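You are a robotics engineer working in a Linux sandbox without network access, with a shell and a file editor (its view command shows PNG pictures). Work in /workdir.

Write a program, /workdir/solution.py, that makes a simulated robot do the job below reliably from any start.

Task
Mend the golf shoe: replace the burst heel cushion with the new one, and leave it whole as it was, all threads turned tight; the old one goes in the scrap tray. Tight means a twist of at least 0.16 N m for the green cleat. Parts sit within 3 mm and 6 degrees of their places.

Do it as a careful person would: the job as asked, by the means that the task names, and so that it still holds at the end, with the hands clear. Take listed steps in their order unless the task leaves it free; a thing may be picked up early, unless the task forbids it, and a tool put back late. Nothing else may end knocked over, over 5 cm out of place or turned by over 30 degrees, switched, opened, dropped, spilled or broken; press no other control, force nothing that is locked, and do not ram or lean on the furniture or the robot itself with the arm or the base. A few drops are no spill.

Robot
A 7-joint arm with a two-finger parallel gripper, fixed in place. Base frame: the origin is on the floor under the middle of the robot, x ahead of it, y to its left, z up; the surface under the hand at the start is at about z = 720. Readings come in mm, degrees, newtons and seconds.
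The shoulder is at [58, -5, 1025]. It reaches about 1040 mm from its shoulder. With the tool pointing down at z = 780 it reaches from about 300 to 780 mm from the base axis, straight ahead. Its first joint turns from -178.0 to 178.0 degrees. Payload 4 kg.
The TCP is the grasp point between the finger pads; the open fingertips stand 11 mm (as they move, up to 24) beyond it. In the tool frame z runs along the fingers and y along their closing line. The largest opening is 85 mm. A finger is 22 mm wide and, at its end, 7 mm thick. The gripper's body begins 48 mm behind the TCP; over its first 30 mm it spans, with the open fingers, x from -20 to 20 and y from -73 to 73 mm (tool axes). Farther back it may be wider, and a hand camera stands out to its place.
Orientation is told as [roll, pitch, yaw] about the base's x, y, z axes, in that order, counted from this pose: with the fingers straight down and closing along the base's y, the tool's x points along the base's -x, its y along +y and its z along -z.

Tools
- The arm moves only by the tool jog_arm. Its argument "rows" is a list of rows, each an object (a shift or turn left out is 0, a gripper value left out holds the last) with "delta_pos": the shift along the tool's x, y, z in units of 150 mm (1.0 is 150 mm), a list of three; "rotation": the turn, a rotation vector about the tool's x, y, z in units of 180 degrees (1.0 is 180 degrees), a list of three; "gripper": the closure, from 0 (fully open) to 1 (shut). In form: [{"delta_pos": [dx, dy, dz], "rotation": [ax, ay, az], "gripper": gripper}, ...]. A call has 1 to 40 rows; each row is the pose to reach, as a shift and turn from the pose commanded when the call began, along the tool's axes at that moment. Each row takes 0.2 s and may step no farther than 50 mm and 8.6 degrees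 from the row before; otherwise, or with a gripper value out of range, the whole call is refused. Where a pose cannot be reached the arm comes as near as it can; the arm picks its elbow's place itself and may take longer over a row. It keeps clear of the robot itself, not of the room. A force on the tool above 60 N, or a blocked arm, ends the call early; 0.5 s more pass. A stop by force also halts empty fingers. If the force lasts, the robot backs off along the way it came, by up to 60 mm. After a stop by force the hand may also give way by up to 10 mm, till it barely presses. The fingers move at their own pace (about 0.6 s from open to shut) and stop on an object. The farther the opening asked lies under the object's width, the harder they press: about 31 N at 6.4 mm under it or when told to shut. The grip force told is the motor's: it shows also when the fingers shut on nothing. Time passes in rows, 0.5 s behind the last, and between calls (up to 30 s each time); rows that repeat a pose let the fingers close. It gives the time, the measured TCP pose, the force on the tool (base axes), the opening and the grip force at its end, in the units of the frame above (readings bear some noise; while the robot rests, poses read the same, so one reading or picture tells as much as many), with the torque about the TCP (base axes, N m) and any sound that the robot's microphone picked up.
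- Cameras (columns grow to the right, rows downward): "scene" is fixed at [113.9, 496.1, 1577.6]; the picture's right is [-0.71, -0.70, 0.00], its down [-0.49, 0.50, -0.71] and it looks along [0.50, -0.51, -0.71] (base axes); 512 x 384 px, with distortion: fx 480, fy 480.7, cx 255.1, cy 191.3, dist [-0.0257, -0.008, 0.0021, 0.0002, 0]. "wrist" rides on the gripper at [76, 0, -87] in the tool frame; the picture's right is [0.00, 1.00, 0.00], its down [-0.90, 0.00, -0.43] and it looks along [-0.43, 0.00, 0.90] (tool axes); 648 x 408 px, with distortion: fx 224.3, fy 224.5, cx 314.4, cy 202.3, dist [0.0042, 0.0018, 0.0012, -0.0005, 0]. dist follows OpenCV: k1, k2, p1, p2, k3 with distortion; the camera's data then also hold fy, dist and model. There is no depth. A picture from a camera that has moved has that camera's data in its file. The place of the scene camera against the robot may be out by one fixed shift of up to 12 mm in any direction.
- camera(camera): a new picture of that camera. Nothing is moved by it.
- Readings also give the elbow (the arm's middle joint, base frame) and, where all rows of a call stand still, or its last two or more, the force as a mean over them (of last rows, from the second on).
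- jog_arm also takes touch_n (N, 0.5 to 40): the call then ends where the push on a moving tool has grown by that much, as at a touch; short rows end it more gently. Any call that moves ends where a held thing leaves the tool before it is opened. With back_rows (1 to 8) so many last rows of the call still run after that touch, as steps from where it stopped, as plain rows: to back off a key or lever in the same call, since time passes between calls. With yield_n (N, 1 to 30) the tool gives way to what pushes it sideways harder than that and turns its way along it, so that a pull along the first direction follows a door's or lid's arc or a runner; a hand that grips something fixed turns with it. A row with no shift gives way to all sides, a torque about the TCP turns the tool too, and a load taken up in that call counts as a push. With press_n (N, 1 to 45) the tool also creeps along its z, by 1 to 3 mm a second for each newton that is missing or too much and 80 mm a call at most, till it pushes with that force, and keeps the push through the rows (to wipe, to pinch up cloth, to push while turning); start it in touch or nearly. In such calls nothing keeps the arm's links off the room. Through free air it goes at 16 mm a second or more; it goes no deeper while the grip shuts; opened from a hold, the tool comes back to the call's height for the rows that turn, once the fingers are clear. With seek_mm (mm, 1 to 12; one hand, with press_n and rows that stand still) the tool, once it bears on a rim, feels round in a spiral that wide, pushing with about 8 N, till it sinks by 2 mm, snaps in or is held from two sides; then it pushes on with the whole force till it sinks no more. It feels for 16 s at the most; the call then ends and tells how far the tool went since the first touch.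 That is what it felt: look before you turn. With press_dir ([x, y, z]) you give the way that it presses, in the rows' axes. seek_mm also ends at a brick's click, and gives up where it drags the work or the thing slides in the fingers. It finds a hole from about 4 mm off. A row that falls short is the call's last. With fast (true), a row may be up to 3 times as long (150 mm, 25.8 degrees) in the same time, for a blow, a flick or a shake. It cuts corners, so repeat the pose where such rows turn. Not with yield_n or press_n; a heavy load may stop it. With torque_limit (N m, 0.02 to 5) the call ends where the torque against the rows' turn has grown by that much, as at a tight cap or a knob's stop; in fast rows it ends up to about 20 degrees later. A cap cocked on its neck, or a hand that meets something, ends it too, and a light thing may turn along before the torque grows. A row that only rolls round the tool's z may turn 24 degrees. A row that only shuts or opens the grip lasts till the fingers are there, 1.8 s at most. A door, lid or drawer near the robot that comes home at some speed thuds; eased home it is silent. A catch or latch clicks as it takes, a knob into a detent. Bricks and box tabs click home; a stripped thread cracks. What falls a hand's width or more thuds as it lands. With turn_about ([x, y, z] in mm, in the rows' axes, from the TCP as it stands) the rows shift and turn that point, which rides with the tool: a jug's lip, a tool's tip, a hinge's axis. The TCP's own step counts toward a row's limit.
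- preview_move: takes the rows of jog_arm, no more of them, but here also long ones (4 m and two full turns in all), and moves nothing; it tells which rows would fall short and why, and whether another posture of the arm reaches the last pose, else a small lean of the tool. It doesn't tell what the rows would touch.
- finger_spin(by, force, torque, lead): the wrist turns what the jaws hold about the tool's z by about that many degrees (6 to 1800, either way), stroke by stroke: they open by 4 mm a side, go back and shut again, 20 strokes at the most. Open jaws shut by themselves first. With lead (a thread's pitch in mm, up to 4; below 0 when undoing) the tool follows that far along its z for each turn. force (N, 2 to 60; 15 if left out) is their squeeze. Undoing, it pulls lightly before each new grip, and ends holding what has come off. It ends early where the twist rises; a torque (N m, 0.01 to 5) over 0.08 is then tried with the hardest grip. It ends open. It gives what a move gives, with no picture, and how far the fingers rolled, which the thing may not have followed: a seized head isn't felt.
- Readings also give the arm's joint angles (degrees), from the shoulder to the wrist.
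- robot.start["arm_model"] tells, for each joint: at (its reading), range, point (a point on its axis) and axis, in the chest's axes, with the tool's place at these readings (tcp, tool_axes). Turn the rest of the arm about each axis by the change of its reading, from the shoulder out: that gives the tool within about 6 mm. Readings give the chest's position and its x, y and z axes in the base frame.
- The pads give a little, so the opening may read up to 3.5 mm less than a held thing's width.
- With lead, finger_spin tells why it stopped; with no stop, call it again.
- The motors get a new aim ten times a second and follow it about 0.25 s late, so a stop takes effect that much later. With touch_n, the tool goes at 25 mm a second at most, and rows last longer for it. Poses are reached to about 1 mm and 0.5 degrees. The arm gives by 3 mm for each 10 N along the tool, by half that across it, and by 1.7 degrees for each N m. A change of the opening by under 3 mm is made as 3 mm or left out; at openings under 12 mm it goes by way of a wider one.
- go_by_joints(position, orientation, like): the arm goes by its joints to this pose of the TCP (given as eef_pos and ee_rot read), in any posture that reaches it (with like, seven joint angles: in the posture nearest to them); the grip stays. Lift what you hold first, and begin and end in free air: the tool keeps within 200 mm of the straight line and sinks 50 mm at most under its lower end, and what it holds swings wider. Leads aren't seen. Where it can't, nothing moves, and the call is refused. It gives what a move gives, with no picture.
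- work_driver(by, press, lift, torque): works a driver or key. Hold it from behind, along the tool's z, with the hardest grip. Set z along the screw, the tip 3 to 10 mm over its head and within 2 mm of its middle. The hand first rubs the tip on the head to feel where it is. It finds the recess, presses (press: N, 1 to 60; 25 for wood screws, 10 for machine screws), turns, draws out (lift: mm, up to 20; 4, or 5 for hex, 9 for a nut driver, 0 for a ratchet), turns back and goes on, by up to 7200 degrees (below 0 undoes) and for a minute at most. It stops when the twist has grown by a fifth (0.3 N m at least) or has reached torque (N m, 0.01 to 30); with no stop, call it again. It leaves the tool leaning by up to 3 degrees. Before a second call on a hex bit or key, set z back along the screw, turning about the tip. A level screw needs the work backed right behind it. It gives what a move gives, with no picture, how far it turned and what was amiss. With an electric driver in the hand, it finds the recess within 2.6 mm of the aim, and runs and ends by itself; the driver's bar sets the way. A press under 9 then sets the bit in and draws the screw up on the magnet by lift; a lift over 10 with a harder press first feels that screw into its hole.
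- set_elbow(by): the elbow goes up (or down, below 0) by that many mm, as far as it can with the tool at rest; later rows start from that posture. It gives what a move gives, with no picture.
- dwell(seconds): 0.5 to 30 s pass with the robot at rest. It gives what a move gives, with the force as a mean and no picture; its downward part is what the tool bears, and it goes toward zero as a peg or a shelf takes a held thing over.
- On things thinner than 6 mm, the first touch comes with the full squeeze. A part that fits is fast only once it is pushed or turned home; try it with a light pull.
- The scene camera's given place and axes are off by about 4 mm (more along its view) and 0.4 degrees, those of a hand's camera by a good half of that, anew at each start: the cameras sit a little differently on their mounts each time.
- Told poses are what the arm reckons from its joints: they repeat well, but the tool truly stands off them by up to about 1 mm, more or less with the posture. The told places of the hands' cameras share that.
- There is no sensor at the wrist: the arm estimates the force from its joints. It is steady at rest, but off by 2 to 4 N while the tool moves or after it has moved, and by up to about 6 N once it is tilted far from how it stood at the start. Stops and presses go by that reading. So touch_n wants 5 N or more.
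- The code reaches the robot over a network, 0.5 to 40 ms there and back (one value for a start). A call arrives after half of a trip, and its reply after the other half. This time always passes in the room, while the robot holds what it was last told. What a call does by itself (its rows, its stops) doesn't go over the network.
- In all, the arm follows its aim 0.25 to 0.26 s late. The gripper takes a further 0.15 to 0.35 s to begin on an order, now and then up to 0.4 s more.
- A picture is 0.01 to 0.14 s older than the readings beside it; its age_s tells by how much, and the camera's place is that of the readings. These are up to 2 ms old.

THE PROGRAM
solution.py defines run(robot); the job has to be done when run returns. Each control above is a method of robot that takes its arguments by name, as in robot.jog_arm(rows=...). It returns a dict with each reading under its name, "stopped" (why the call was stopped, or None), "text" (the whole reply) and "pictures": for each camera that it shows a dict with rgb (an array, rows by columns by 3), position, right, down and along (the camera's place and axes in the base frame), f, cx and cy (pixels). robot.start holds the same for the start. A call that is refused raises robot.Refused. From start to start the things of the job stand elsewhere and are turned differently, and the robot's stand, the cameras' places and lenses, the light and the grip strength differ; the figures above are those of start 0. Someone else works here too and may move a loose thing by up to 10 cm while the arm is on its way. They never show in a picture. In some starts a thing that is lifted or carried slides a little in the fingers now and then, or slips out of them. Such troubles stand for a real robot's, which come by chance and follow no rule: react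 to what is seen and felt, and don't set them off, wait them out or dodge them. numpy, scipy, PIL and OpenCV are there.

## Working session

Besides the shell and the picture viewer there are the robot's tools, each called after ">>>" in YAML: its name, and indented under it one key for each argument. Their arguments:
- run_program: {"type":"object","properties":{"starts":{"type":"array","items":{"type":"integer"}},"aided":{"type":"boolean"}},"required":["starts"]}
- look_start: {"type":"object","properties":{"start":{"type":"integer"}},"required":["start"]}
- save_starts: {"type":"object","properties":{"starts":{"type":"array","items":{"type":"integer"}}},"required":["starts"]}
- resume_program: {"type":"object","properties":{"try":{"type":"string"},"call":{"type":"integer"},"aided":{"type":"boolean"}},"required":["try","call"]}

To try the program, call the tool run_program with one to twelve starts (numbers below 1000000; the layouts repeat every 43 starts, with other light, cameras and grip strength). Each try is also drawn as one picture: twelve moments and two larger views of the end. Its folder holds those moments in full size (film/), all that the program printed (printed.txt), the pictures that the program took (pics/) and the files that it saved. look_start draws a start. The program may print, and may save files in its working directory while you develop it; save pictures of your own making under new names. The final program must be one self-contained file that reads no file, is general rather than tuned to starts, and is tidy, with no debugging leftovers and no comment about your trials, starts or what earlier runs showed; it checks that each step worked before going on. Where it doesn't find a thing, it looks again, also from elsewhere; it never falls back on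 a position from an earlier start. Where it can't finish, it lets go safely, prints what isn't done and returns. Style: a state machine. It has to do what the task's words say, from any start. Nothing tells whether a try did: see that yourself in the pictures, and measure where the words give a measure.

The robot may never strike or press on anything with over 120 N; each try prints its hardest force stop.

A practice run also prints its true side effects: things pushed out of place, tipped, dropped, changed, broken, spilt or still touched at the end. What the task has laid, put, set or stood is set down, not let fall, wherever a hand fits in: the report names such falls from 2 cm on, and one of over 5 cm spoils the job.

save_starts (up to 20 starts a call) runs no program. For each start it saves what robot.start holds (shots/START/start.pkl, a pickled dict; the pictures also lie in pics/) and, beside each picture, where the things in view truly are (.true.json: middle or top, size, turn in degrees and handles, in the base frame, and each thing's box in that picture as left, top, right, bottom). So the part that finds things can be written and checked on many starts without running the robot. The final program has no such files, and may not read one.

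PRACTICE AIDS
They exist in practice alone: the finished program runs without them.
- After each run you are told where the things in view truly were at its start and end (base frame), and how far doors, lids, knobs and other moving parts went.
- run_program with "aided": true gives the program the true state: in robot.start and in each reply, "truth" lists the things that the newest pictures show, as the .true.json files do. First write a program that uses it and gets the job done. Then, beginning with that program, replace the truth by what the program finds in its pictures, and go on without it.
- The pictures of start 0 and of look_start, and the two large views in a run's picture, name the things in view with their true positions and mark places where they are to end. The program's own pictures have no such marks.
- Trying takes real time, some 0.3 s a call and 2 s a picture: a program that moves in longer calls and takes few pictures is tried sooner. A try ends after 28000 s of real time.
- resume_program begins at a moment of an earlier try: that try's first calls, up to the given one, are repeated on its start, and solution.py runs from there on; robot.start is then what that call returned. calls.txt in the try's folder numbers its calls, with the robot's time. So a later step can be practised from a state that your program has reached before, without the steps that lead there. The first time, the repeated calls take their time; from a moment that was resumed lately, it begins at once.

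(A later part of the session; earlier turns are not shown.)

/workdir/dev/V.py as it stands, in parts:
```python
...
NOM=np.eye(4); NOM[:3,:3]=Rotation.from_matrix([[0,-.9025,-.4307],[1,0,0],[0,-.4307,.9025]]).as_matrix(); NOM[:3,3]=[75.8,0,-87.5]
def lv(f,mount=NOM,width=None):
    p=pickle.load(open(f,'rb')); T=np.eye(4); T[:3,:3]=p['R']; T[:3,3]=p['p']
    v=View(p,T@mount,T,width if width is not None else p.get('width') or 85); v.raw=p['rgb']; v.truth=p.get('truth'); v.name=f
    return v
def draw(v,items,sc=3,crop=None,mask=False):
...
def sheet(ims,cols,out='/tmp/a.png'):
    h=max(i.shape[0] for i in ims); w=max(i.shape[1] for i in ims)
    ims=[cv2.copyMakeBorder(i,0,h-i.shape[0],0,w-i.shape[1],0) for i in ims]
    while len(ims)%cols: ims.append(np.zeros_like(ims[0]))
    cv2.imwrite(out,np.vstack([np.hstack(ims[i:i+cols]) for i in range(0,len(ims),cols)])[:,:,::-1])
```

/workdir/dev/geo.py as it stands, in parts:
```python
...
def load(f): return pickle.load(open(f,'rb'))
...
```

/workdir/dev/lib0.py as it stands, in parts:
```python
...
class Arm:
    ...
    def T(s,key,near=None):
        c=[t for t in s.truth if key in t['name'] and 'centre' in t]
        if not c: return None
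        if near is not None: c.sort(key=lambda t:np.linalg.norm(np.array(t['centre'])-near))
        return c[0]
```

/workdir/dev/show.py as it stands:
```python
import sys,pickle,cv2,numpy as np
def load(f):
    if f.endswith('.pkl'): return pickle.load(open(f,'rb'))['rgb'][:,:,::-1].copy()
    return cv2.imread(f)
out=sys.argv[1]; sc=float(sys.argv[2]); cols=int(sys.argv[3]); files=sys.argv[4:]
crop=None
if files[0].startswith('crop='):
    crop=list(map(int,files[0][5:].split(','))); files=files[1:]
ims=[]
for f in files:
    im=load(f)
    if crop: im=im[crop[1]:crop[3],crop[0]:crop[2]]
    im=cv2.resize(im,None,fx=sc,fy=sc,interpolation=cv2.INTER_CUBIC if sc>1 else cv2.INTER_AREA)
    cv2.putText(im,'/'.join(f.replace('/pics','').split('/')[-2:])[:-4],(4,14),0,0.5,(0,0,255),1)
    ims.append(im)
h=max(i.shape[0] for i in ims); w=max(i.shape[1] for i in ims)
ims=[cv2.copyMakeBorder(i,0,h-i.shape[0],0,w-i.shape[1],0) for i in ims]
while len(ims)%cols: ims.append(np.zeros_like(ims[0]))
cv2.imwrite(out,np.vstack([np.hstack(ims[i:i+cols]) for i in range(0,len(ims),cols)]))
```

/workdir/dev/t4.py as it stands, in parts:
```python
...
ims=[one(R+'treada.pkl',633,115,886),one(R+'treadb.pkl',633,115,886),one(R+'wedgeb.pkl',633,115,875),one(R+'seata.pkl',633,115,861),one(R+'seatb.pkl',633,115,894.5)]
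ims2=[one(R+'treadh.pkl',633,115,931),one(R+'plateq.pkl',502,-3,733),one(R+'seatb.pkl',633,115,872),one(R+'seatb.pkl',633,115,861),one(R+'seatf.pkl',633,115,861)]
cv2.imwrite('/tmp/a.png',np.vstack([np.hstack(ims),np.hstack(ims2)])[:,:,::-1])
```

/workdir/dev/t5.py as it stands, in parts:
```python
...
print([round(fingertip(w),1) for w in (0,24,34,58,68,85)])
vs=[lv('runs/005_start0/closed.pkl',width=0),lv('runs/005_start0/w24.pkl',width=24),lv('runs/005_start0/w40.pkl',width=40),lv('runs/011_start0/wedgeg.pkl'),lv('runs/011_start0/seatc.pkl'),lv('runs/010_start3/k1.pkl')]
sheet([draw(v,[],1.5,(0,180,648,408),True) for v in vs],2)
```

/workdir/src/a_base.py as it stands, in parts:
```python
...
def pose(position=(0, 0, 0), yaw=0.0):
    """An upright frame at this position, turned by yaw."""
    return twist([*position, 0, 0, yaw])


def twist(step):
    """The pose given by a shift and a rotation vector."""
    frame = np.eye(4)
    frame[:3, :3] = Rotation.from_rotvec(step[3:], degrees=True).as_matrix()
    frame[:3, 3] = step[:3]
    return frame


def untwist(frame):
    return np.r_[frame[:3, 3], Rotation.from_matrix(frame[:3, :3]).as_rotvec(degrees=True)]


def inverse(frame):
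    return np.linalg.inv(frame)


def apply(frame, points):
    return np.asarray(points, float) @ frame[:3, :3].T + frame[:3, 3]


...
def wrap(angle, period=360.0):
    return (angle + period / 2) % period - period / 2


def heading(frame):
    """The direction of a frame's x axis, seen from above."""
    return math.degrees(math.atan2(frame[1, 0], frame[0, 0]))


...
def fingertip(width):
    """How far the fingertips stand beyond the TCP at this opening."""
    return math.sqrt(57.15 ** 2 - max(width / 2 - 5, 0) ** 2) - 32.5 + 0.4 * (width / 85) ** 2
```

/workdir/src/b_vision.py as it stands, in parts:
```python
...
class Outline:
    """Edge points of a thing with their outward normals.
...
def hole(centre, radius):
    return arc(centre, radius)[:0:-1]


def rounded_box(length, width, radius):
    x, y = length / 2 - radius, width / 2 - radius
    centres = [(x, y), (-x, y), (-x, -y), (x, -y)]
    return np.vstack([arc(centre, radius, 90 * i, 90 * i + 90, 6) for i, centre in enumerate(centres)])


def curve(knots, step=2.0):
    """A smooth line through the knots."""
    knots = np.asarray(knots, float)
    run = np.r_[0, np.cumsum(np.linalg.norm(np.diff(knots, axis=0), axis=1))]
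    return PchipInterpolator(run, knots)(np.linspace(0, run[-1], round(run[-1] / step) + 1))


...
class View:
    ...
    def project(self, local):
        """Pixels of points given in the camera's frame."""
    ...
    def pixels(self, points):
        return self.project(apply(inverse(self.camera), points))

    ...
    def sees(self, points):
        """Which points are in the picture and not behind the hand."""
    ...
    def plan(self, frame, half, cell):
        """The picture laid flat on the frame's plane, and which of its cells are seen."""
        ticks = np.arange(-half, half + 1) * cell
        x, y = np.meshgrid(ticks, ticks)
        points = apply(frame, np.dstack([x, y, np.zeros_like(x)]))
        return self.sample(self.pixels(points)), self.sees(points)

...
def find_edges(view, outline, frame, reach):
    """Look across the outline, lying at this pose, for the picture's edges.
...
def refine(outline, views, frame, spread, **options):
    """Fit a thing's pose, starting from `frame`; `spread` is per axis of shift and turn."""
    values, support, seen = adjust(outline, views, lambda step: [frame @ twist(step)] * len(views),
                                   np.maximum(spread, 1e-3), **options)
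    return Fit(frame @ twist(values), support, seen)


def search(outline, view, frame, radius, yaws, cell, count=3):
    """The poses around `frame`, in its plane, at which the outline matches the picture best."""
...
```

View /tmp/a.png

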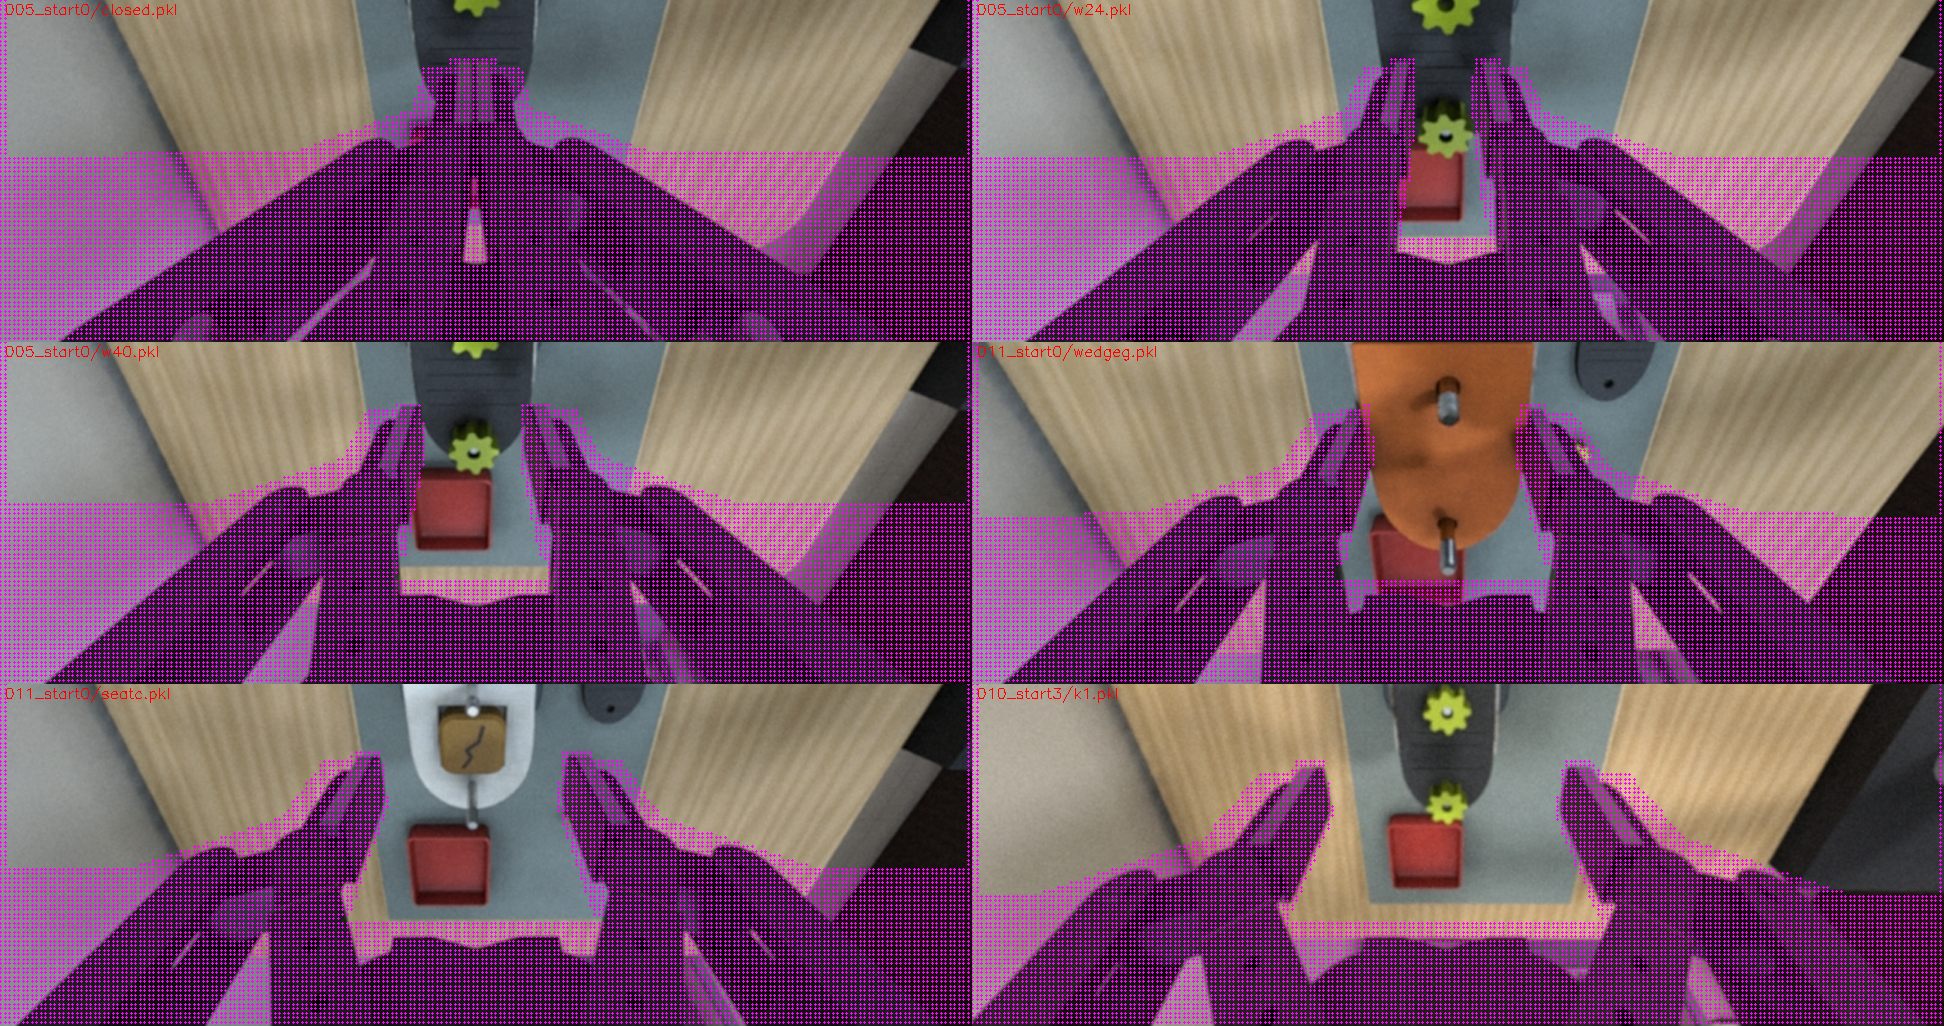

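```bash
cd /workdir; sed -i 's/ - 32.5 + 0.4 \* (width \/ 85) \*\* 2/ - 32.3/' src/a_base.py; cat > dev/t6.py <<'E'
exec(open('dev/V.py').read())
from scipy.optimize import least_squares
GREEN=(0,1,-.8)
def gear(tip=12.2,tw=1.5,root=8.6,rw=2.9,r=3):
    tooth=np.array([(root,-rw,0),(tip,-tw,0),(tip,tw,0),(root,rw,0)])
    return Outline.of(np.vstack([apply(pose(yaw=45*k),tooth)[:,:2] for k in range(8)]),12,GREEN,step=1.5)+Outline.of(hole((0,0),r),12,GREEN)
G=gear()
C=np.array([[-31,0,25],[31,0,25],[115.2,-20.8,15],[115.2,17.2,15],[157.2,-1.8,15]])
def cal(files,shoe,free=False,heel=lambda f:True,C=C):
    obs=[]
    for f in files:
        v=lv(f)
        for i,c in enumerate(C):
            if i<2 and not heel(f): continue
            fr=shoe@pose(c)
            if v.sees(apply(fr,G.points)).mean()<.9: continue
            s=search(G,v,fr,6,np.arange(0,45,5),.7,1)
            if not s: continue
            r=refine(G,[v],s[0],[3,3,0,0,0,8],reaches=(2,1.5,1.5))
            if r.support>.7: obs.append((v,i,v.pixels(apply(r.pose,[0,0,12]))))
    def res(z):
        P=C+[0,0,12]+(z[10:].reshape(5,3) if free else 0)
        S=shoe@pose((z[6],z[7],z[8]),z[9])
        return np.concatenate([v.project(apply(inverse(v.camera@twist(z[:6]))@S,P[i]))-uv for v,i,uv in obs]+[z[:3]/10,z[3:6]/1,z[8:9]*10]+([z[10:]/3,z[10:15]*10] if free else []))
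    s=least_squares(res,np.zeros(25 if free else 10),loss='soft_l1',f_scale=.3)
    r=res(s.x)[:2*len(obs)]
    mount=NOM@twist(s.x[:6]); S=shoe@pose(s.x[6:9],s.x[9])
    print(len(obs),'rms',r.std().round(2),'mount',mount[:3,3],s.x[3:6],'shoe',S[:3,3],round(heading(S),2))
    if free: print(C+s.x[10:].reshape(5,3))
    return mount,S
if __name__=='__main__':
    out={}
    for st,y in ((0,115),(1,15),(3,-85),(5,15),(7,215),(13,115)):
        fs=[f'runs/010_start{st}/{n}.pkl' for n in('k1','k2','k3','k4','o1')]
        cal(fs,pose((633,y,861),-90),True)
        cal(fs[:3],pose((633,y,861),-90))
        out[st]=cal(fs,pose((633,y,861),-90))
    pickle.dump(out,open('dev/cals.pkl','wb'))
E
time python3 dev/t6.py
```

```text
21 rms 0.14 mount [ 73.96  -0.63 -87.59] [0.   0.12 0.08] shoe [633.03 115.22 861.  ] -89.99
[[-31.    -0.    25.  ]
 [ 31.     0.    24.86]
 [115.18 -20.92  14.18]
 [115.2   17.13  14.17]
 [157.34  -1.78  14.23]]
12 rms 0.18 mount [ 74.07  -0.78 -87.75] [-0.06  0.11  0.44] shoe [633.28 115.43 861.  ] -90.3
21 rms 0.24 mount [ 73.92  -0.79 -88.1 ] [0.02 0.16 0.07] shoe [632.96 115.28 861.  ] -89.98
20 rms 0.17 mount [ 78.47  -0.28 -88.82] [-0.1  -0.01  0.1 ] shoe [633.36  15.54 861.  ] -90.05
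[[-31.    -0.    25.  ]
 [ 31.     0.    24.72]
 [115.37 -20.92  13.95]
 [115.28  17.08  13.86]
 [157.36  -1.91  13.9 ]]
12 rms 0.17 mount [ 78.52  -1.44 -89.04] [-0.17  0.4  -0.05] shoe [632.96  15.64 861.  ] -89.74
20 rms 0.32 mount [ 78.35  -0.52 -89.62] [-0.06  0.06  0.11] shoe [633.27  15.53 861.  ] -90.05
20 rms 0.11 mount [ 75.09  -0.32 -88.91] [ 0.07 -0.04 -0.06] shoe [632.89 -85.03 861.  ] -89.95
[[-31.    -0.    25.  ]
 [ 31.     0.    25.03]
 [114.99 -20.94  14.45]
 [114.98  17.08  14.39]
 [157.12  -1.78  14.38]]
12 rms 0.2 mount [ 75.26  -0.61 -89.26] [0.02 0.02 0.13] shoe [632.95 -84.8  861.  ] -90.11
20 rms 0.19 mount [ 75.05  -0.65 -89.54] [ 0.12  0.06 -0.07] shoe [632.76 -84.89 861.  ] -89.92
20 rms 0.21 mount [ 77.12  -1.55 -91.09] [-0.08  0.09  0.22] shoe [631.71  15.02 861.  ] -90.0
[[-31.    -0.    25.  ]
 [ 31.     0.    25.21]
 [114.88 -20.93  14.64]
 [114.86  16.95  14.38]
 [156.88  -1.87  14.54]]
12 rms 0.15 mount [ 77.26  -2.1  -91.72] [-0.07  0.29  0.24] shoe [631.61  15.21 861.  ] -89.96
20 rms 0.28 mount [ 77.28  -1.96 -91.72] [-0.09  0.23  0.23] shoe [631.57  15.23 861.  ] -89.99
21 rms 0.21 mount [ 75.13  -0.24 -87.13] [-0.15  0.13  0.09] shoe [632.88 214.91 861.  ] -90.08
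[[-31.    -0.    25.  ]
 [ 31.     0.    25.13]
 [115.09 -20.89  14.46]
 [115.08  17.2   14.49]
 [157.16  -1.74  14.55]]
12 rms 0.24 mount [ 75.17  -0.01 -87.36] [-0.16 -0.04  0.66] shoe [633.43 215.15 861.  ] -90.67
21 rms 0.26 mount [ 75.14  -0.48 -87.56] [-0.13  0.21  0.08] shoe [632.78 214.98 861.  ] -90.04
21 rms 0.07 mount [ 74.27   0.36 -86.27] [-0.06  0.05 -0.01] shoe [633.19 114.85 861.  ] -90.14
[[-31.    -0.    25.  ]
 [ 31.     0.    25.07]
 [115.02 -20.86  14.4 ]
 [114.95  17.11  14.38]
 [156.98  -1.77  14.35]]
12 rms 0.15 mount [ 74.74  -0.14 -86.55] [-0.21  0.22  0.03] shoe [633.08 115.07 861.  ] -90.09
21 rms 0.17 mount [ 74.27   0.04 -86.93] [-0.03  0.16 -0.02] shoe [633.07 115.02 861.  ] -90.1
real	0m6.225s
user	0m6.200s
sys	0m0.151s
```

```bash
cd /workdir; sed -i 's/^C=np.array.*/C=np.array([[-31,0,25],[31,0,25],[115.05,-20.9,14.4],[115.05,17.1,14.4],[157.1,-1.8,14.4]])/' dev/t6.py; python3 dev/t6.py | grep -v '^ *\[' | awk 'NR%3==0'; cat > dev/t7.py <<'E'
__name__='x'
exec(open('dev/t6.py').read())
cals=pickle.load(open('dev/cals.pkl','rb')); M,S=cals[0]
R='runs/011_start0/'
def measure(knots,z,tone,views,frames,drop=0,name=''):
    K=np.array(knots,float)
    for it,reach in enumerate((4,2,2)):
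        c=curve(K,.5); T=np.gradient(c,axis=0); T/=np.linalg.norm(T,axis=1,keepdims=True); N=np.c_[T[:,1],-T[:,0]]
        allo=[]
        for v,fr in zip(views,frames):
            o=Outline(np.c_[c,np.full(len(c),z)],np.c_[N,0*N[:,0]],np.tile(tone,(len(c),1)),np.full(len(c),drop))
            pts,ac,px,k=find_edges(v,o,fr,reach); off=np.full(len(c),np.nan)
            idx=[np.argmin(np.linalg.norm(c-q[:2],axis=1)) for q in pts]
            if len(idx):
                p0=v.pixels(apply(fr,pts)); p1=v.pixels(apply(fr,pts+o.normals[idx]))
                d=np.sum((px-p0)*ac,1)/np.sum((p1-p0)*ac,1); d[k<6]=np.nan; off[idx]=d
            allo.append(off)
        allo=np.array(allo); sp=[]
        for j in range(len(K)):
            i=np.argmin(np.linalg.norm(c-K[j],axis=1)); w=allo[:,max(0,i-4):i+5]
            pv=[np.nanmedian(r) for r in w if np.isfinite(r).sum()>2]
            if pv: K[j]+=N[i]*np.median(pv)
            sp.append((len(pv),round(float(np.std(pv)),2) if pv else None))
    print(name,[(round(float(a),1),round(float(b),1)) for a,b in K]); print('    ',sp)
    return K
if 1:
    import warnings; warnings.simplefilter('ignore')
    DARK=(-.33,-.33,-.33); LIGHT=(.33,.33,.33); OR=(1,0,-1)
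    heel=[(44,29.5),(30,29),(15,28.6),(0,28.4),(-12,28),(-22,26),(-31,22),(-39,16),(-44,9),(-46.5,0),(-44,-9),(-39,-16),(-31,-22),(-22,-26),(-12,-28),(0,-28),(15,-27.8),(30,-27.4),(44,-27)]
    V=lambda *n:[lv(R+k+'.pkl',M) for k in n]
    vs=V('treada','treadb')+[lv(f'runs/010_start0/k{i}.pkl',M) for i in(1,2,3)]+[lv(f'runs/007_start0/d{i}.pkl',M) for i in(3,4)]
    measure(heel,25,DARK,vs,[S]*9,name='tread top'); measure([(46,-24),(46,0),(46,24)],25,DARK,vs,[S]*9,drop=8,name='tread front')
    vs=V('wedgea','wedgeb'); measure(heel,14,OR,vs,[S]*9,name='wedge top',drop=14); measure([(46,-24),(46,0),(46,24)],14,OR,vs,[S]*9,drop=14,name='wedge front')
    seat=[(76,39),(60,36),(45,34.5),(30,34.5),(15,34),(0,33.5),(-12,33),(-22,31),(-32,27),(-41,20),(-47,11),(-50,0),(-47,-11),(-41,-20),(-32,-27),(-22,-31),(-12,-33),(0,-33.5),(15,-33),(30,-32),(45,-32),(60,-35),(76,-39)]
    vs=V('seata','seatb','seatc','seatd','seate','seatf')+[lv('runs/008_start0/e7.pkl',M),lv('runs/009_start0/f0.pkl',M,50)]
    measure(seat,0,LIGHT,vs,[S]*9,name='seat')
    measure([(79,32),(79,0),(79,-32)],14.4,DARK,vs,[S]*9,drop=14.4,name='fore edge')
    measure([(79,32),(79,0),(79,-32)],14.4,DARK,vs[:3],[S]*9,drop=14.4,name='fore edge')
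    ims=[]
    for f,z in (('runs/010_start0/k1.pkl',14.4),('runs/010_start0/k2.pkl',14.4),('runs/011_start0/plateh.pkl',14.4),(R+'seatf.pkl',0)):
        v=lv(f,M); im=v.plan(S@pose((100,0,z)),400,.25)[0][180:620].clip(0,255).astype(np.uint8).copy()
        for a in range(0,201,10): cv2.line(im,(a*4,0),(a*4,10),(255,0,0)); cv2.putText(im,str(a),(a*4,22),0,.35,(255,0,0))
        for b in range(-50,51,10): cv2.line(im,(0,220+b*4),(10,220+b*4),(255,0,0)); cv2.putText(im,str(b),(12,224+b*4),0,.35,(255,0,0))
        ims.append(im)
    sheet(ims,2)
E
python3 dev/t7.py
```

```text
21 rms 0.16 mount [ 73.88  -0.52 -87.55] [0.01 0.08 0.08] shoe [633.05 115.15 861.  ] -89.99
20 rms 0.24 mount [ 78.31  -0.2  -88.98] [-0.08 -0.05  0.1 ] shoe [633.35  15.42 861.  ] -90.07
20 rms 0.11 mount [ 75.09  -0.38 -88.95] [ 0.08 -0.03 -0.06] shoe [632.87 -85.   861.  ] -89.95
20 rms 0.23 mount [ 77.23  -1.76 -91.19] [-0.09  0.17  0.23] shoe [631.66  15.11 861.  ] -90.01
21 rms 0.21 mount [ 75.12  -0.22 -86.97] [-0.16  0.12  0.09] shoe [632.9  214.88 861.  ] -90.07
21 rms 0.08 mount [ 74.29   0.28 -86.37] [-0.05  0.08 -0.01] shoe [633.15 114.89 861.  ] -90.11
tread top [(44.0, 29.6), (30.0, 29.0), (15.0, 28.5), (0.0, 28.0), (-11.9, 27.1), (-21.9, 25.5), (-30.8, 21.6), (-38.8, 15.8), (-44.0, 9.0), (-46.0, -0.0), (-43.8, -8.9), (-38.8, -15.8), (-30.8, -21.7), (-21.9, -25.5), (-12.0, -27.1), (-0.0, -27.5), (15.0, -27.1), (30.0, -26.5), (44.0, -26.2)]
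     [(5, 0.24), (6, 0.1), (6, 0.06), (6, 0.18), (6, 0.21), (7, 0.54), (6, 0.19), (6, 0.21), (4, 0.22), (5, 0.69), (5, 0.82), (5, 0.21), (6, 0.2), (6, 0.18), (6, 0.15), (7, 0.23), (7, 0.21), (7, 0.34), (6, 0.2)]
tread front [(46.0, -24.0), (46.4, -0.0), (45.7, 24.0)]
     [(6, 0.32), (6, 0.58), (6, 0.37)]
wedge top [(44.0, 29.6), (30.0, 29.3), (15.0, 28.7), (0.0, 28.3), (-12.0, 27.4), (-21.8, 25.4), (-31.0, 22.0), (-39.0, 16.0), (-44.2, 9.1), (-47.2, -0.0), (-44.4, -9.2), (-39.2, -16.2), (-31.1, -22.1), (-21.9, -25.7), (-12.0, -27.3), (-0.0, -27.8), (15.0, -27.4), (30.0, -26.9), (44.0, -26.5)]
     [(1, 0.0), (2, 0.05), (2, 0.02), (2, 0.06), (2, 0.03), (2, 0.05), (1, 0.0), (1, 0.0), (2, 0.02), (2, 0.54), (2, 0.05), (1, 0.0), (1, 0.0), (2, 0.06), (2, 0.02), (2, 0.04), (2, 0.1), (2, 0.06), (1, 0.0)]
wedge front [(45.5, -24.0), (45.3, 0.0), (45.4, 24.0)]
     [(1, 0.0), (1, 0.0), (1, 0.0)]
seat [(76.0, 39.1), (59.8, 37.2), (45.0, 36.1), (30.0, 35.3), (15.0, 34.8), (-0.0, 34.3), (-12.0, 33.6), (-22.2, 31.6), (-32.3, 27.6), (-41.4, 20.3), (-47.3, 11.1), (-49.5, -0.0), (-47.4, -11.1), (-41.4, -20.4), (-32.4, -27.7), (-22.2, -31.8), (-12.0, -33.3), (-0.0, -33.5), (15.0, -32.9), (30.0, -32.2), (45.0, -32.2), (60.3, -33.6), (76.5, -37.3)]
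     [(6, 0.45), (7, 0.26), (7, 0.34), (8, 0.31), (8, 0.28), (8, 0.31), (7, 0.33), (7, 0.31), (7, 0.3), (7, 0.29), (7, 0.33), (8, 0.98), (7, 0.32), (8, 0.27), (8, 0.27), (7, 0.21), (6, 0.24), (7, 0.2), (8, 0.23), (8, 0.17), (7, 0.2), (7, 0.43), (7, 0.48)]
fore edge [(80.4, 32.0), (80.3, -0.0), (80.3, -32.0)]
     [(7, 0.46), (6, 0.53), (7, 0.51)]
fore edge [(80.7, 32.0), (79.3, 0.0), (80.6, -32.0)]
     [(2, 0.23), (2, 1.1), (2, 0.26)]
```

View /tmp/a.png

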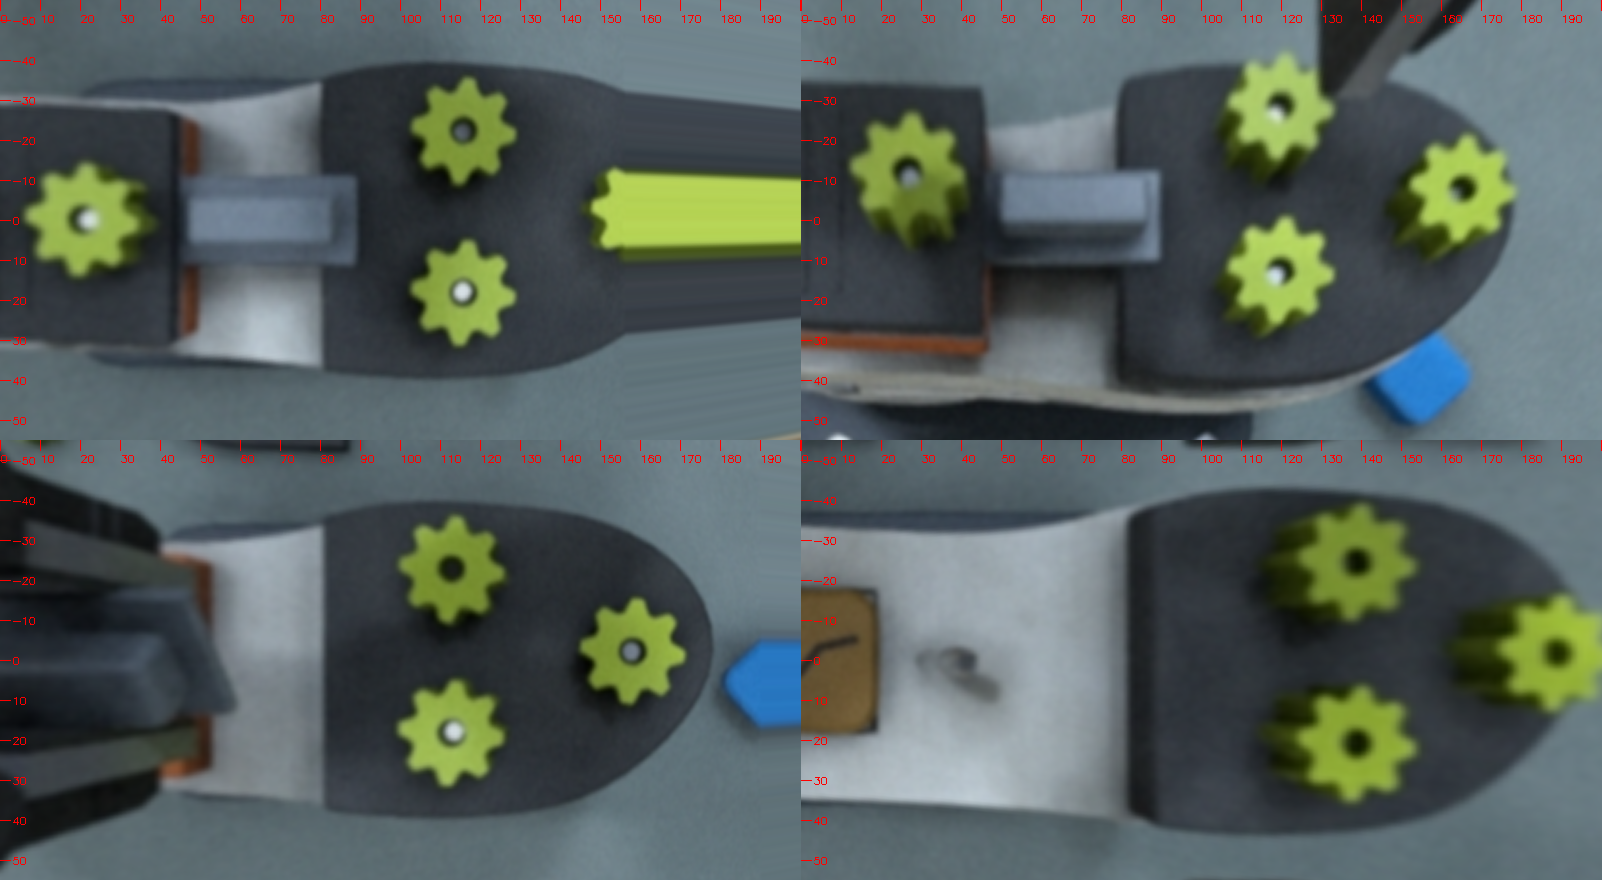

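```bash
cd /workdir; cat > src/c_shapes.py <<'E'

# ---------------------------------------------------------------- the shoe and its parts

GREEN, BLUE, RED, BROWN = (0, 1, -0.8), (-1, 0, 1), (1, -1, 0), (0.8, 0, -1)
LIGHT, DARK = (0.33, 0.33, 0.33), (-0.33, -0.33, -0.33)

STUDS = [(-31.0, 0.0), (31.0, 0.0)]
STUD_TIP = 33.5
CLEAT_SEATS = np.array([(-31, 0, 25), (31, 0, 25), (115.05, -20.9, 14.4), (115.05, 17.1, 14.4), (157.1, -1.8, 14.4)])
POCKET_FLOOR = -5.0
BOARD_LEVEL = -131.0

HEEL_EDGE = curve([(44, 29.6), (30, 29.1), (15, 28.6), (0, 28.1), (-12, 27.2), (-21.9, 25.4), (-30.9, 21.8),
                   (-38.9, 15.9), (-44.1, 9), (-46.4, 0), (-44.1, -9), (-38.9, -15.9), (-30.9, -21.8),
                   (-21.9, -25.5), (-12, -27.2), (0, -27.6), (15, -27.2), (30, -26.7), (44, -26.3)])
SEAT_EDGE = curve([(76, 39.1), (60, 37.2), (45, 36.1), (30, 35.3), (15, 34.8), (0, 34.3), (-12, 33.5), (-22.2, 31.7),
                   (-32.3, 27.6), (-41.4, 20.3), (-47.3, 11.1), (-49.6, 0), (-47.3, -11.1), (-41.4, -20.3),
                   (-32.3, -27.6), (-22.2, -31.7), (-12, -33.3), (0, -33.5), (15, -32.9), (30, -32.2), (45, -32.2),
                   (60.3, -33.6), (76.5, -37.3)])
TOOTH = [(8.6, -2.9, 0), (12.2, -1.5, 0), (12.2, 1.5, 0), (8.6, 2.9, 0)]
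GEAR = np.vstack([apply(pose(yaw=45 * i), TOOTH)[:, :2] for i in range(8)])


def layer_outline(z, tone, drop=0.0):
    """The rim, the breast and the stud holes of a heel layer."""
    outline = Outline.of(HEEL_EDGE, z, tone, drop, closed=False)
    return outline + Outline.of([(45.7, -25), (45.7, 28)], z, tone, drop, closed=False)


def stud_holes(z, tone):
    return Outline.of(hole(STUDS[0], 3.5), z, tone) + Outline.of(hole(STUDS[1], 3.5), z, tone)


def breast(z, tone):
    """The front edge of a heel layer, on either side of the plate's tongue."""
    return (Outline.of([(45.6, -25), (45.6, -15)], z, tone, step=1, closed=False)
            + Outline.of([(45.6, 15), (45.6, 27)], z, tone, step=1, closed=False))


CLEAT_OUTLINE = Outline.of(GEAR, 12, GREEN, step=1.5) + Outline.of(hole((0, 0), 3), 12, GREEN)
SEAT_OUTLINE = Outline.of(SEAT_EDGE, 0, LIGHT, closed=False)
E
cat > dev/t8.py <<'E'
exec(open('dev/V.py').read())
cals=pickle.load(open('dev/cals.pkl','rb')); M,S=cals[0]
O=Outline.of(HEEL_EDGE,25,DARK,closed=False)+stud_holes(25,LIGHT)+breast(0,BROWN)+breast(14,(-1,0,1))
ims=[]
for f,w,ref in (('007_start0/d6',57,S),('007_start0/d7',57,None),('009_start0/h0',57,None),('009_start0/h5',57,None),('008_start0/e5',72,pose((505,128,730),-90)),('008_start0/e6',72,pose((505,128,730),-90))):
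    v=lv(f'runs/{f}.pkl',M,w)
    if ref is None: ref=v.tool@H
    r=refine(O,[v],ref,[3,3,3,2,3,3],reaches=(8,6,4,3,2,2,1.5))
    if 'd6' in f: H=inverse(v.tool)@r.pose
    print(f,untwist(inverse(S)@r.pose),untwist(inverse(v.tool@DOWN)@r.pose@pose(yaw=180)),round(r.support,2),round(r.seen,2),[ (t['centre'],t['tilt']) for t in v.truth if 'wedge' in t['name']])
    ims.append(draw(v,[(O,r.pose)],3.2,(215,60,415,345)))
sheet(ims,3)
E
python3 dev/t8.py
```

```text
007_start0/d6 [-0.34 -0.48 -0.02  0.2   0.    0.08] [  7.95   0.64 -23.93  -0.4    0.1   -0.01] 0.71 0.83 [([634.0, 116.0, 869.0], 0)]
007_start0/d7 [ 0.   -0.74  4.56  0.34  0.04  0.02] [  7.91   0.59 -23.86  -0.54   0.06  -0.07] 0.73 0.83 [([633.0, 116.0, 873.0], 0)]
009_start0/h0 [-3.29 -0.24 33.39  0.06  0.34  1.68] [  4.55   0.81 -25.54  -0.45  -0.14   1.59] 0.78 0.89 [([634.0, 119.0, 902.0], 0)]
009_start0/h5 [-3.97  1.47 33.35  0.04  0.32  1.65] [  4.54   0.85 -25.57  -0.34  -0.11   1.56] 0.79 0.89 [([635.0, 119.0, 902.0], 0)]
008_start0/e5 [  -8.72 -127.76 -130.84    0.31   -0.2    -1.42] [  5.25   0.36 -27.92  -0.2    0.    -1.41] 0.89 1.0 [([506.0, 124.0, 737.0], 0)]
008_start0/e6 [  -8.46 -127.74 -130.46    0.1    -0.6    -1.52] [  4.63   0.53 -67.94   0.1    0.4   -1.51] 0.98 1.0 [([506.0, 124.0, 737.0], 0)]
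```

View /tmp/a.png

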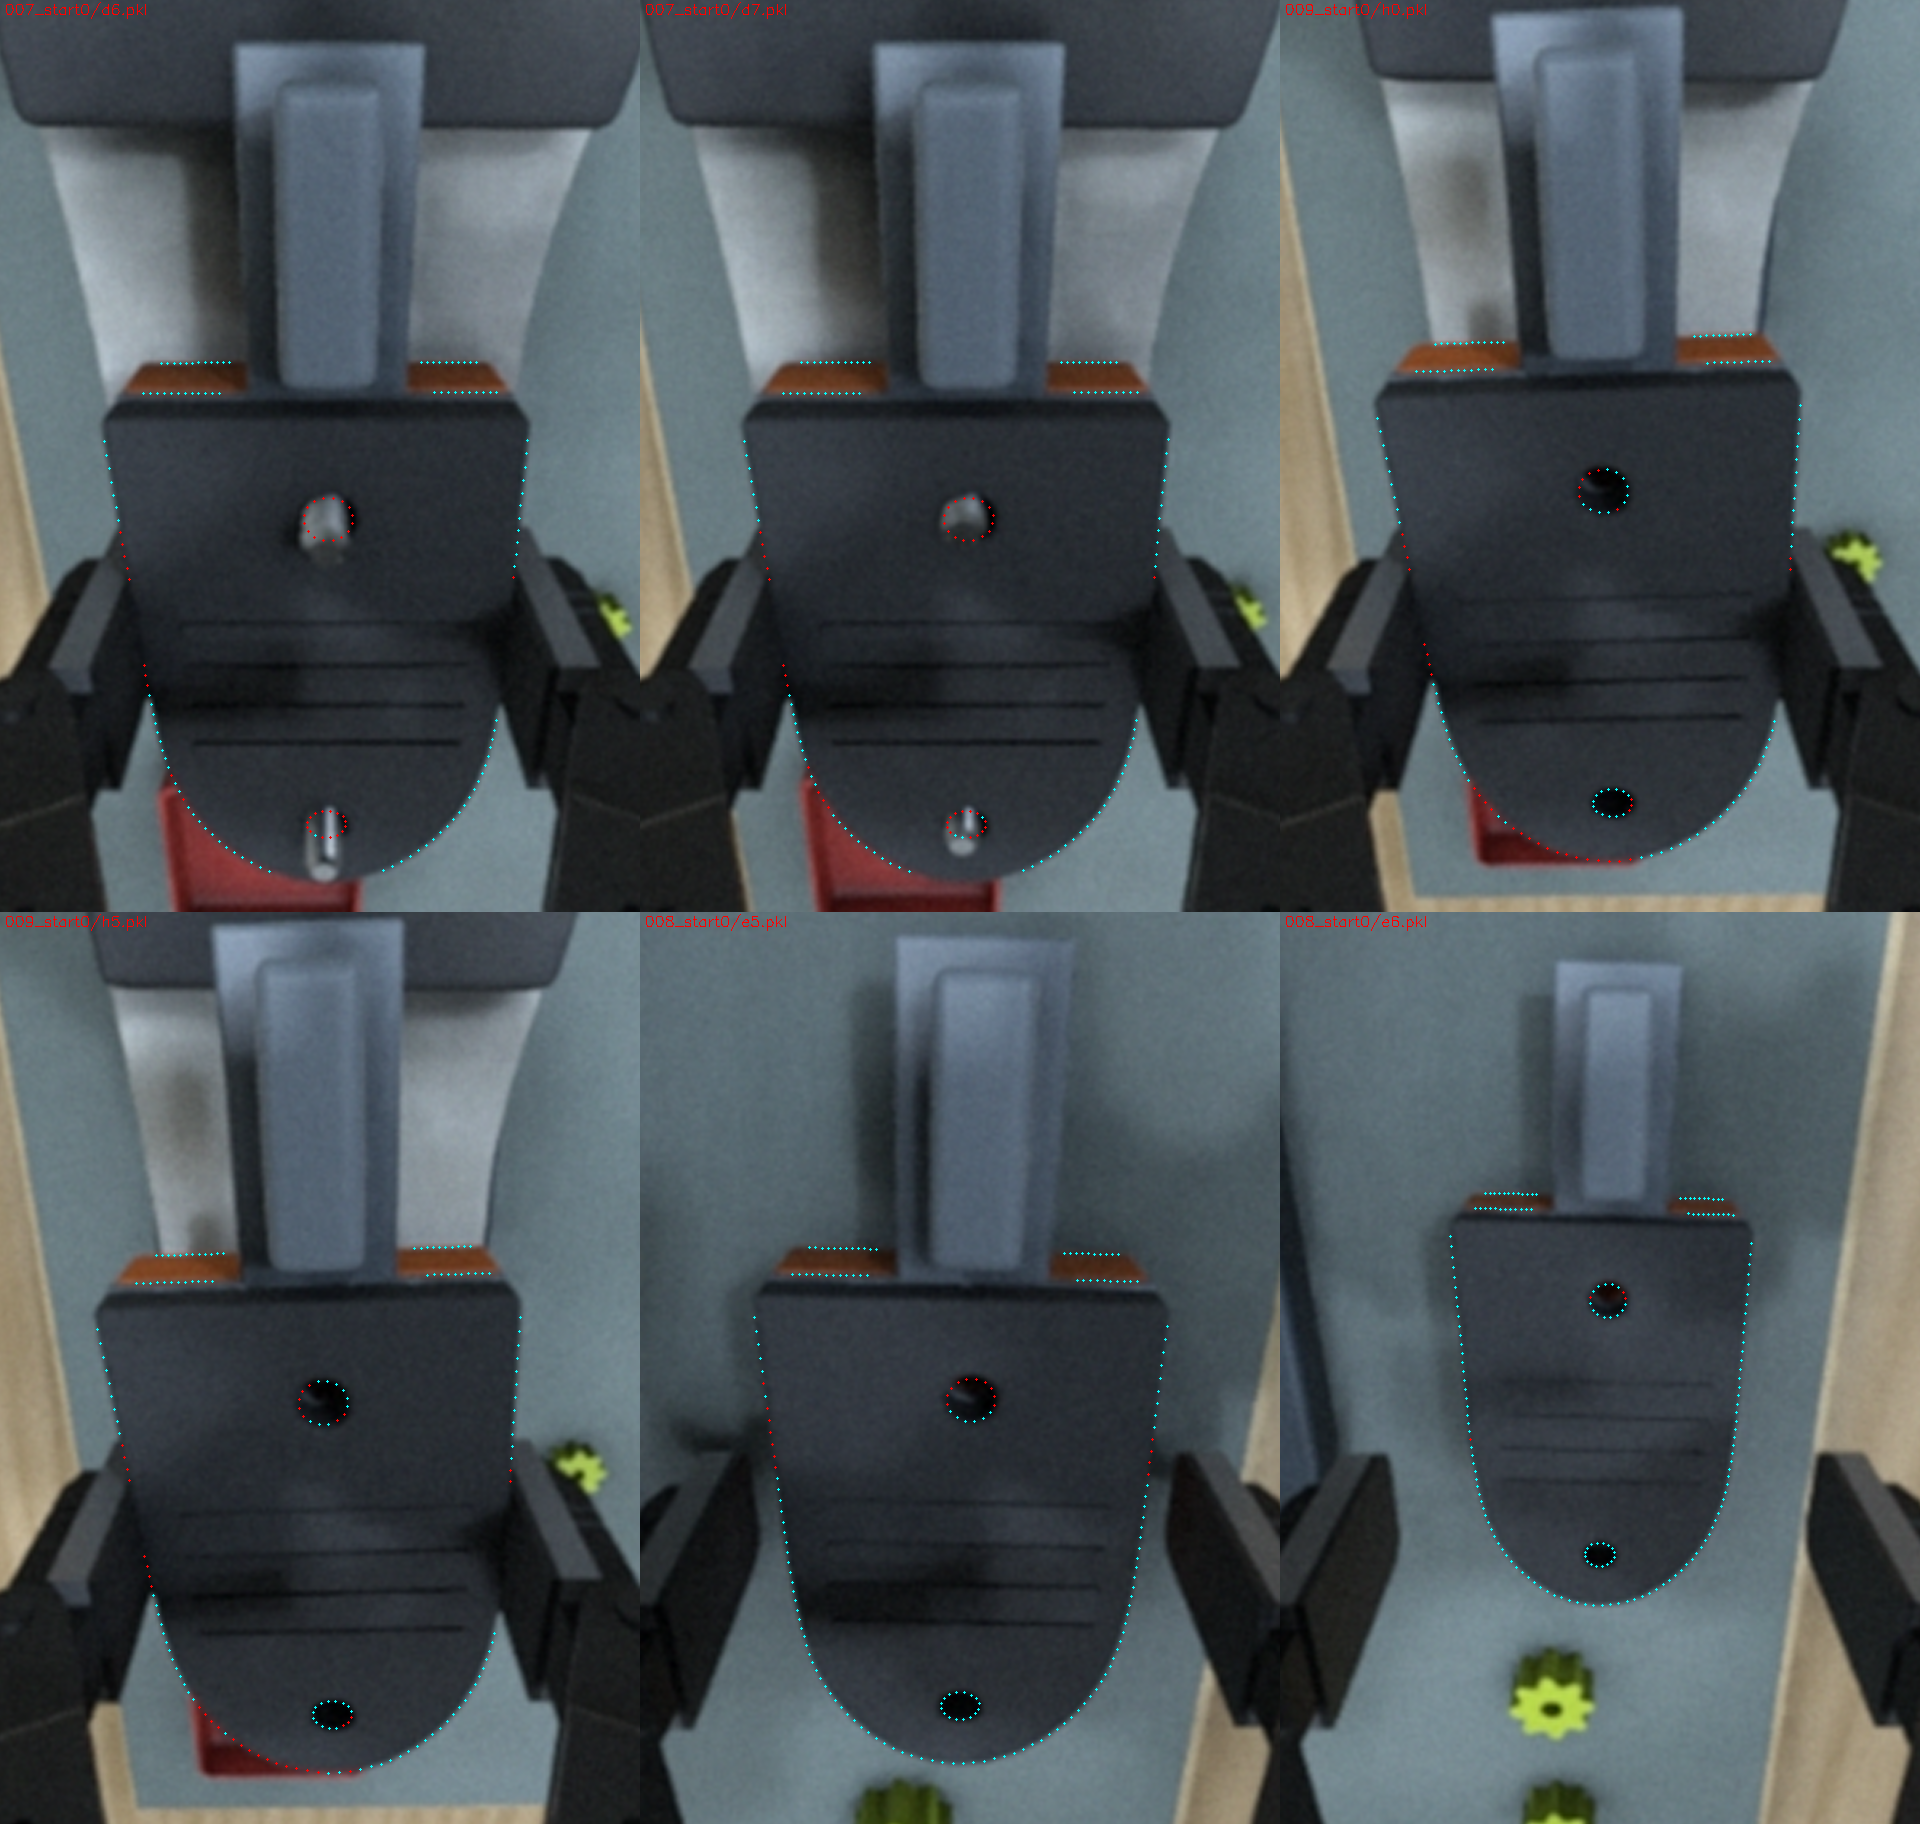

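```bash
cd /workdir; cat > dev/t9.py <<'E'
exec(open('dev/V.py').read())
cals=pickle.load(open('dev/cals.pkl','rb'))
ims=[]
def cush(tone,L=36,W=34,r=7.5,z=14,d=11): return Outline.of(rounded_box(L,W,r),z,tone,d)
for st in (0,1,3,5,7,13):
    M,S=cals[st]
    for n in ('n0','n2','after1','held0','held3'):
        try: v=lv(f'runs/010_start{st}/{n}.pkl',M)
        except FileNotFoundError: continue
        t=[t for t in v.truth if 'new' in t['name']]
        if not t: continue
        t=t[0]; T=pose(np.array(t['centre'])-[0,0,8],t['yaw']); O=cush(BLUE)
        if n.startswith('held'):
            r=refine(O,[v],T,[3,3,3,2,3,3])
        else:
            c=search(O,v,pose((T[0,3]+10,T[1,3]-5,730)),30,np.arange(0,180,6),1,1)
            rs=[refine(O,[v],c[0]@pose(yaw=a),[3,3,0,0,0,5]) for a in(0,90)]; r=max(rs,key=lambda r:r.support)
        e=untwist(inverse(T)@r.pose); e[5]=wrap(heading(r.pose)-t['yaw'],180)
        if n.startswith('held'): print(st,n,e,t['tilt'],round(r.support,2),round(r.seen,2),untwist(inverse(v.tool@DOWN)@r.pose)[:3])
        else: print(st,n,e[[0,1,5]],[round(q.support,2) for q in rs])
        if n in('n0','held0','after1'):
            u=v.pixels(r.pose[:3,3]+[0,0,8]); ims.append(draw(v,[(O,r.pose)],3,(u[0]-52,u[1]-52,u[0]+52,u[1]+52)))
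sheet(ims,6)
im=cv2.imread('runs/010_start3/film/'+sorted(__import__('os').listdir('runs/010_start3/film'))[2]); print(im.shape)
E
python3 dev/t9.py; python3 dev/show.py /tmp/b.png 3 3 crop=120,40,330,300 runs/007_start0/d9.pkl runs/011_start0/sc.pkl runs/008_start0/e4s.pkl
```

```text
0 n0 [ 0.02 -0.15 -0.2 ] [0.97, 0.25]
0 n2 [-0.36 -0.11 -0.93] [0.97, 0.47]
0 after1 [ 0.16  0.05 -1.37] [0.9, 0.77]
0 held0 [-0.41 -0.34  0.36  0.12 -1.28  0.34] 1 0.78 0.6 [ -0.88  -0.21 -30.34]
0 held3 [-0.83 -0.45  0.16  0.11 -1.11  0.77] 1 0.89 0.58 [ -0.18  -0.55 -30.34]
1 n0 [-0.37 -0.12  0.54] [0.98, 0.42]
1 n2 [-0.44  0.17 -0.43] [0.98, 0.43]
1 after1 [ 0.4  -0.61 -0.48] [0.85, 0.75]
1 held0 [-1.59  1.19  0.37  0.19 -1.15  0.12] 0 0.81 0.62 [ -0.76   1.31 -30.13]
1 held3 [-1.41  0.64  0.72 -0.16 -1.41 -0.27] 0 0.83 0.6 [ -2.05   1.1  -29.87]
3 n0 [-0.44  0.46  0.66] [0.82, 0.57]
3 n2 [-1.01  0.32  0.19] [0.77, 0.52]
3 after1 [-1.46  0.11 -0.02] [0.9, 0.72]
3 held0 [1.28 1.7  2.71 0.01 1.95 0.29] 3 0.82 0.63 [ -2.49  -1.4  -28.9 ]
3 held3 [ 1.56  1.47  3.02 -0.31  2.3   0.19] 4 0.79 0.65 [ -4.26  -1.31 -27.94]
5 n0 [-1.96  0.52 -0.68] [0.9, 0.45]
5 n2 [-1.34  0.92  0.25] [0.92, 0.48]
5 after1 [-3.19  1.1  -0.33] [0.82, 0.68]
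5 held0 [-0.31 -1.02  0.73  0.01  0.59 -0.16] 0 0.83 0.58 [  1.28   1.22 -29.47]
5 held3 [-0.01 -0.68  0.94  0.01  0.85 -0.6 ] 1 0.83 0.58 [  0.39   1.19 -29.66]
7 n0 [0.62 0.59 0.32] [0.97, 0.52]
7 n2 [-0.2   0.95 -0.32] [0.92, 0.42]
7 after1 [0.28 0.46 0.42] [1.0, 0.6]
7 held0 [-0.14  1.12 -0.28 -0.28 -1.12 -0.23] 1 0.83 0.6 [ -0.53   0.62 -35.58]
7 held3 [-0.52  1.08  0.73 -0.14 -1.1   0.22] 1 0.83 0.58 [  0.54   1.41 -28.88]
13 n0 [-0.52 -0.57 -0.05] [0.82, 0.68]
13 n2 [-0.3   0.11  0.98] [0.8, 0.52]
13 after1 [-0.8   0.5  -0.33] [0.9, 0.9]
13 held3 [ 0.66 -1.25  1.47  0.15  1.61 -0.12] 3 0.81 0.6 [ -0.46   1.08 -29.53]
(400, 640, 3)
```

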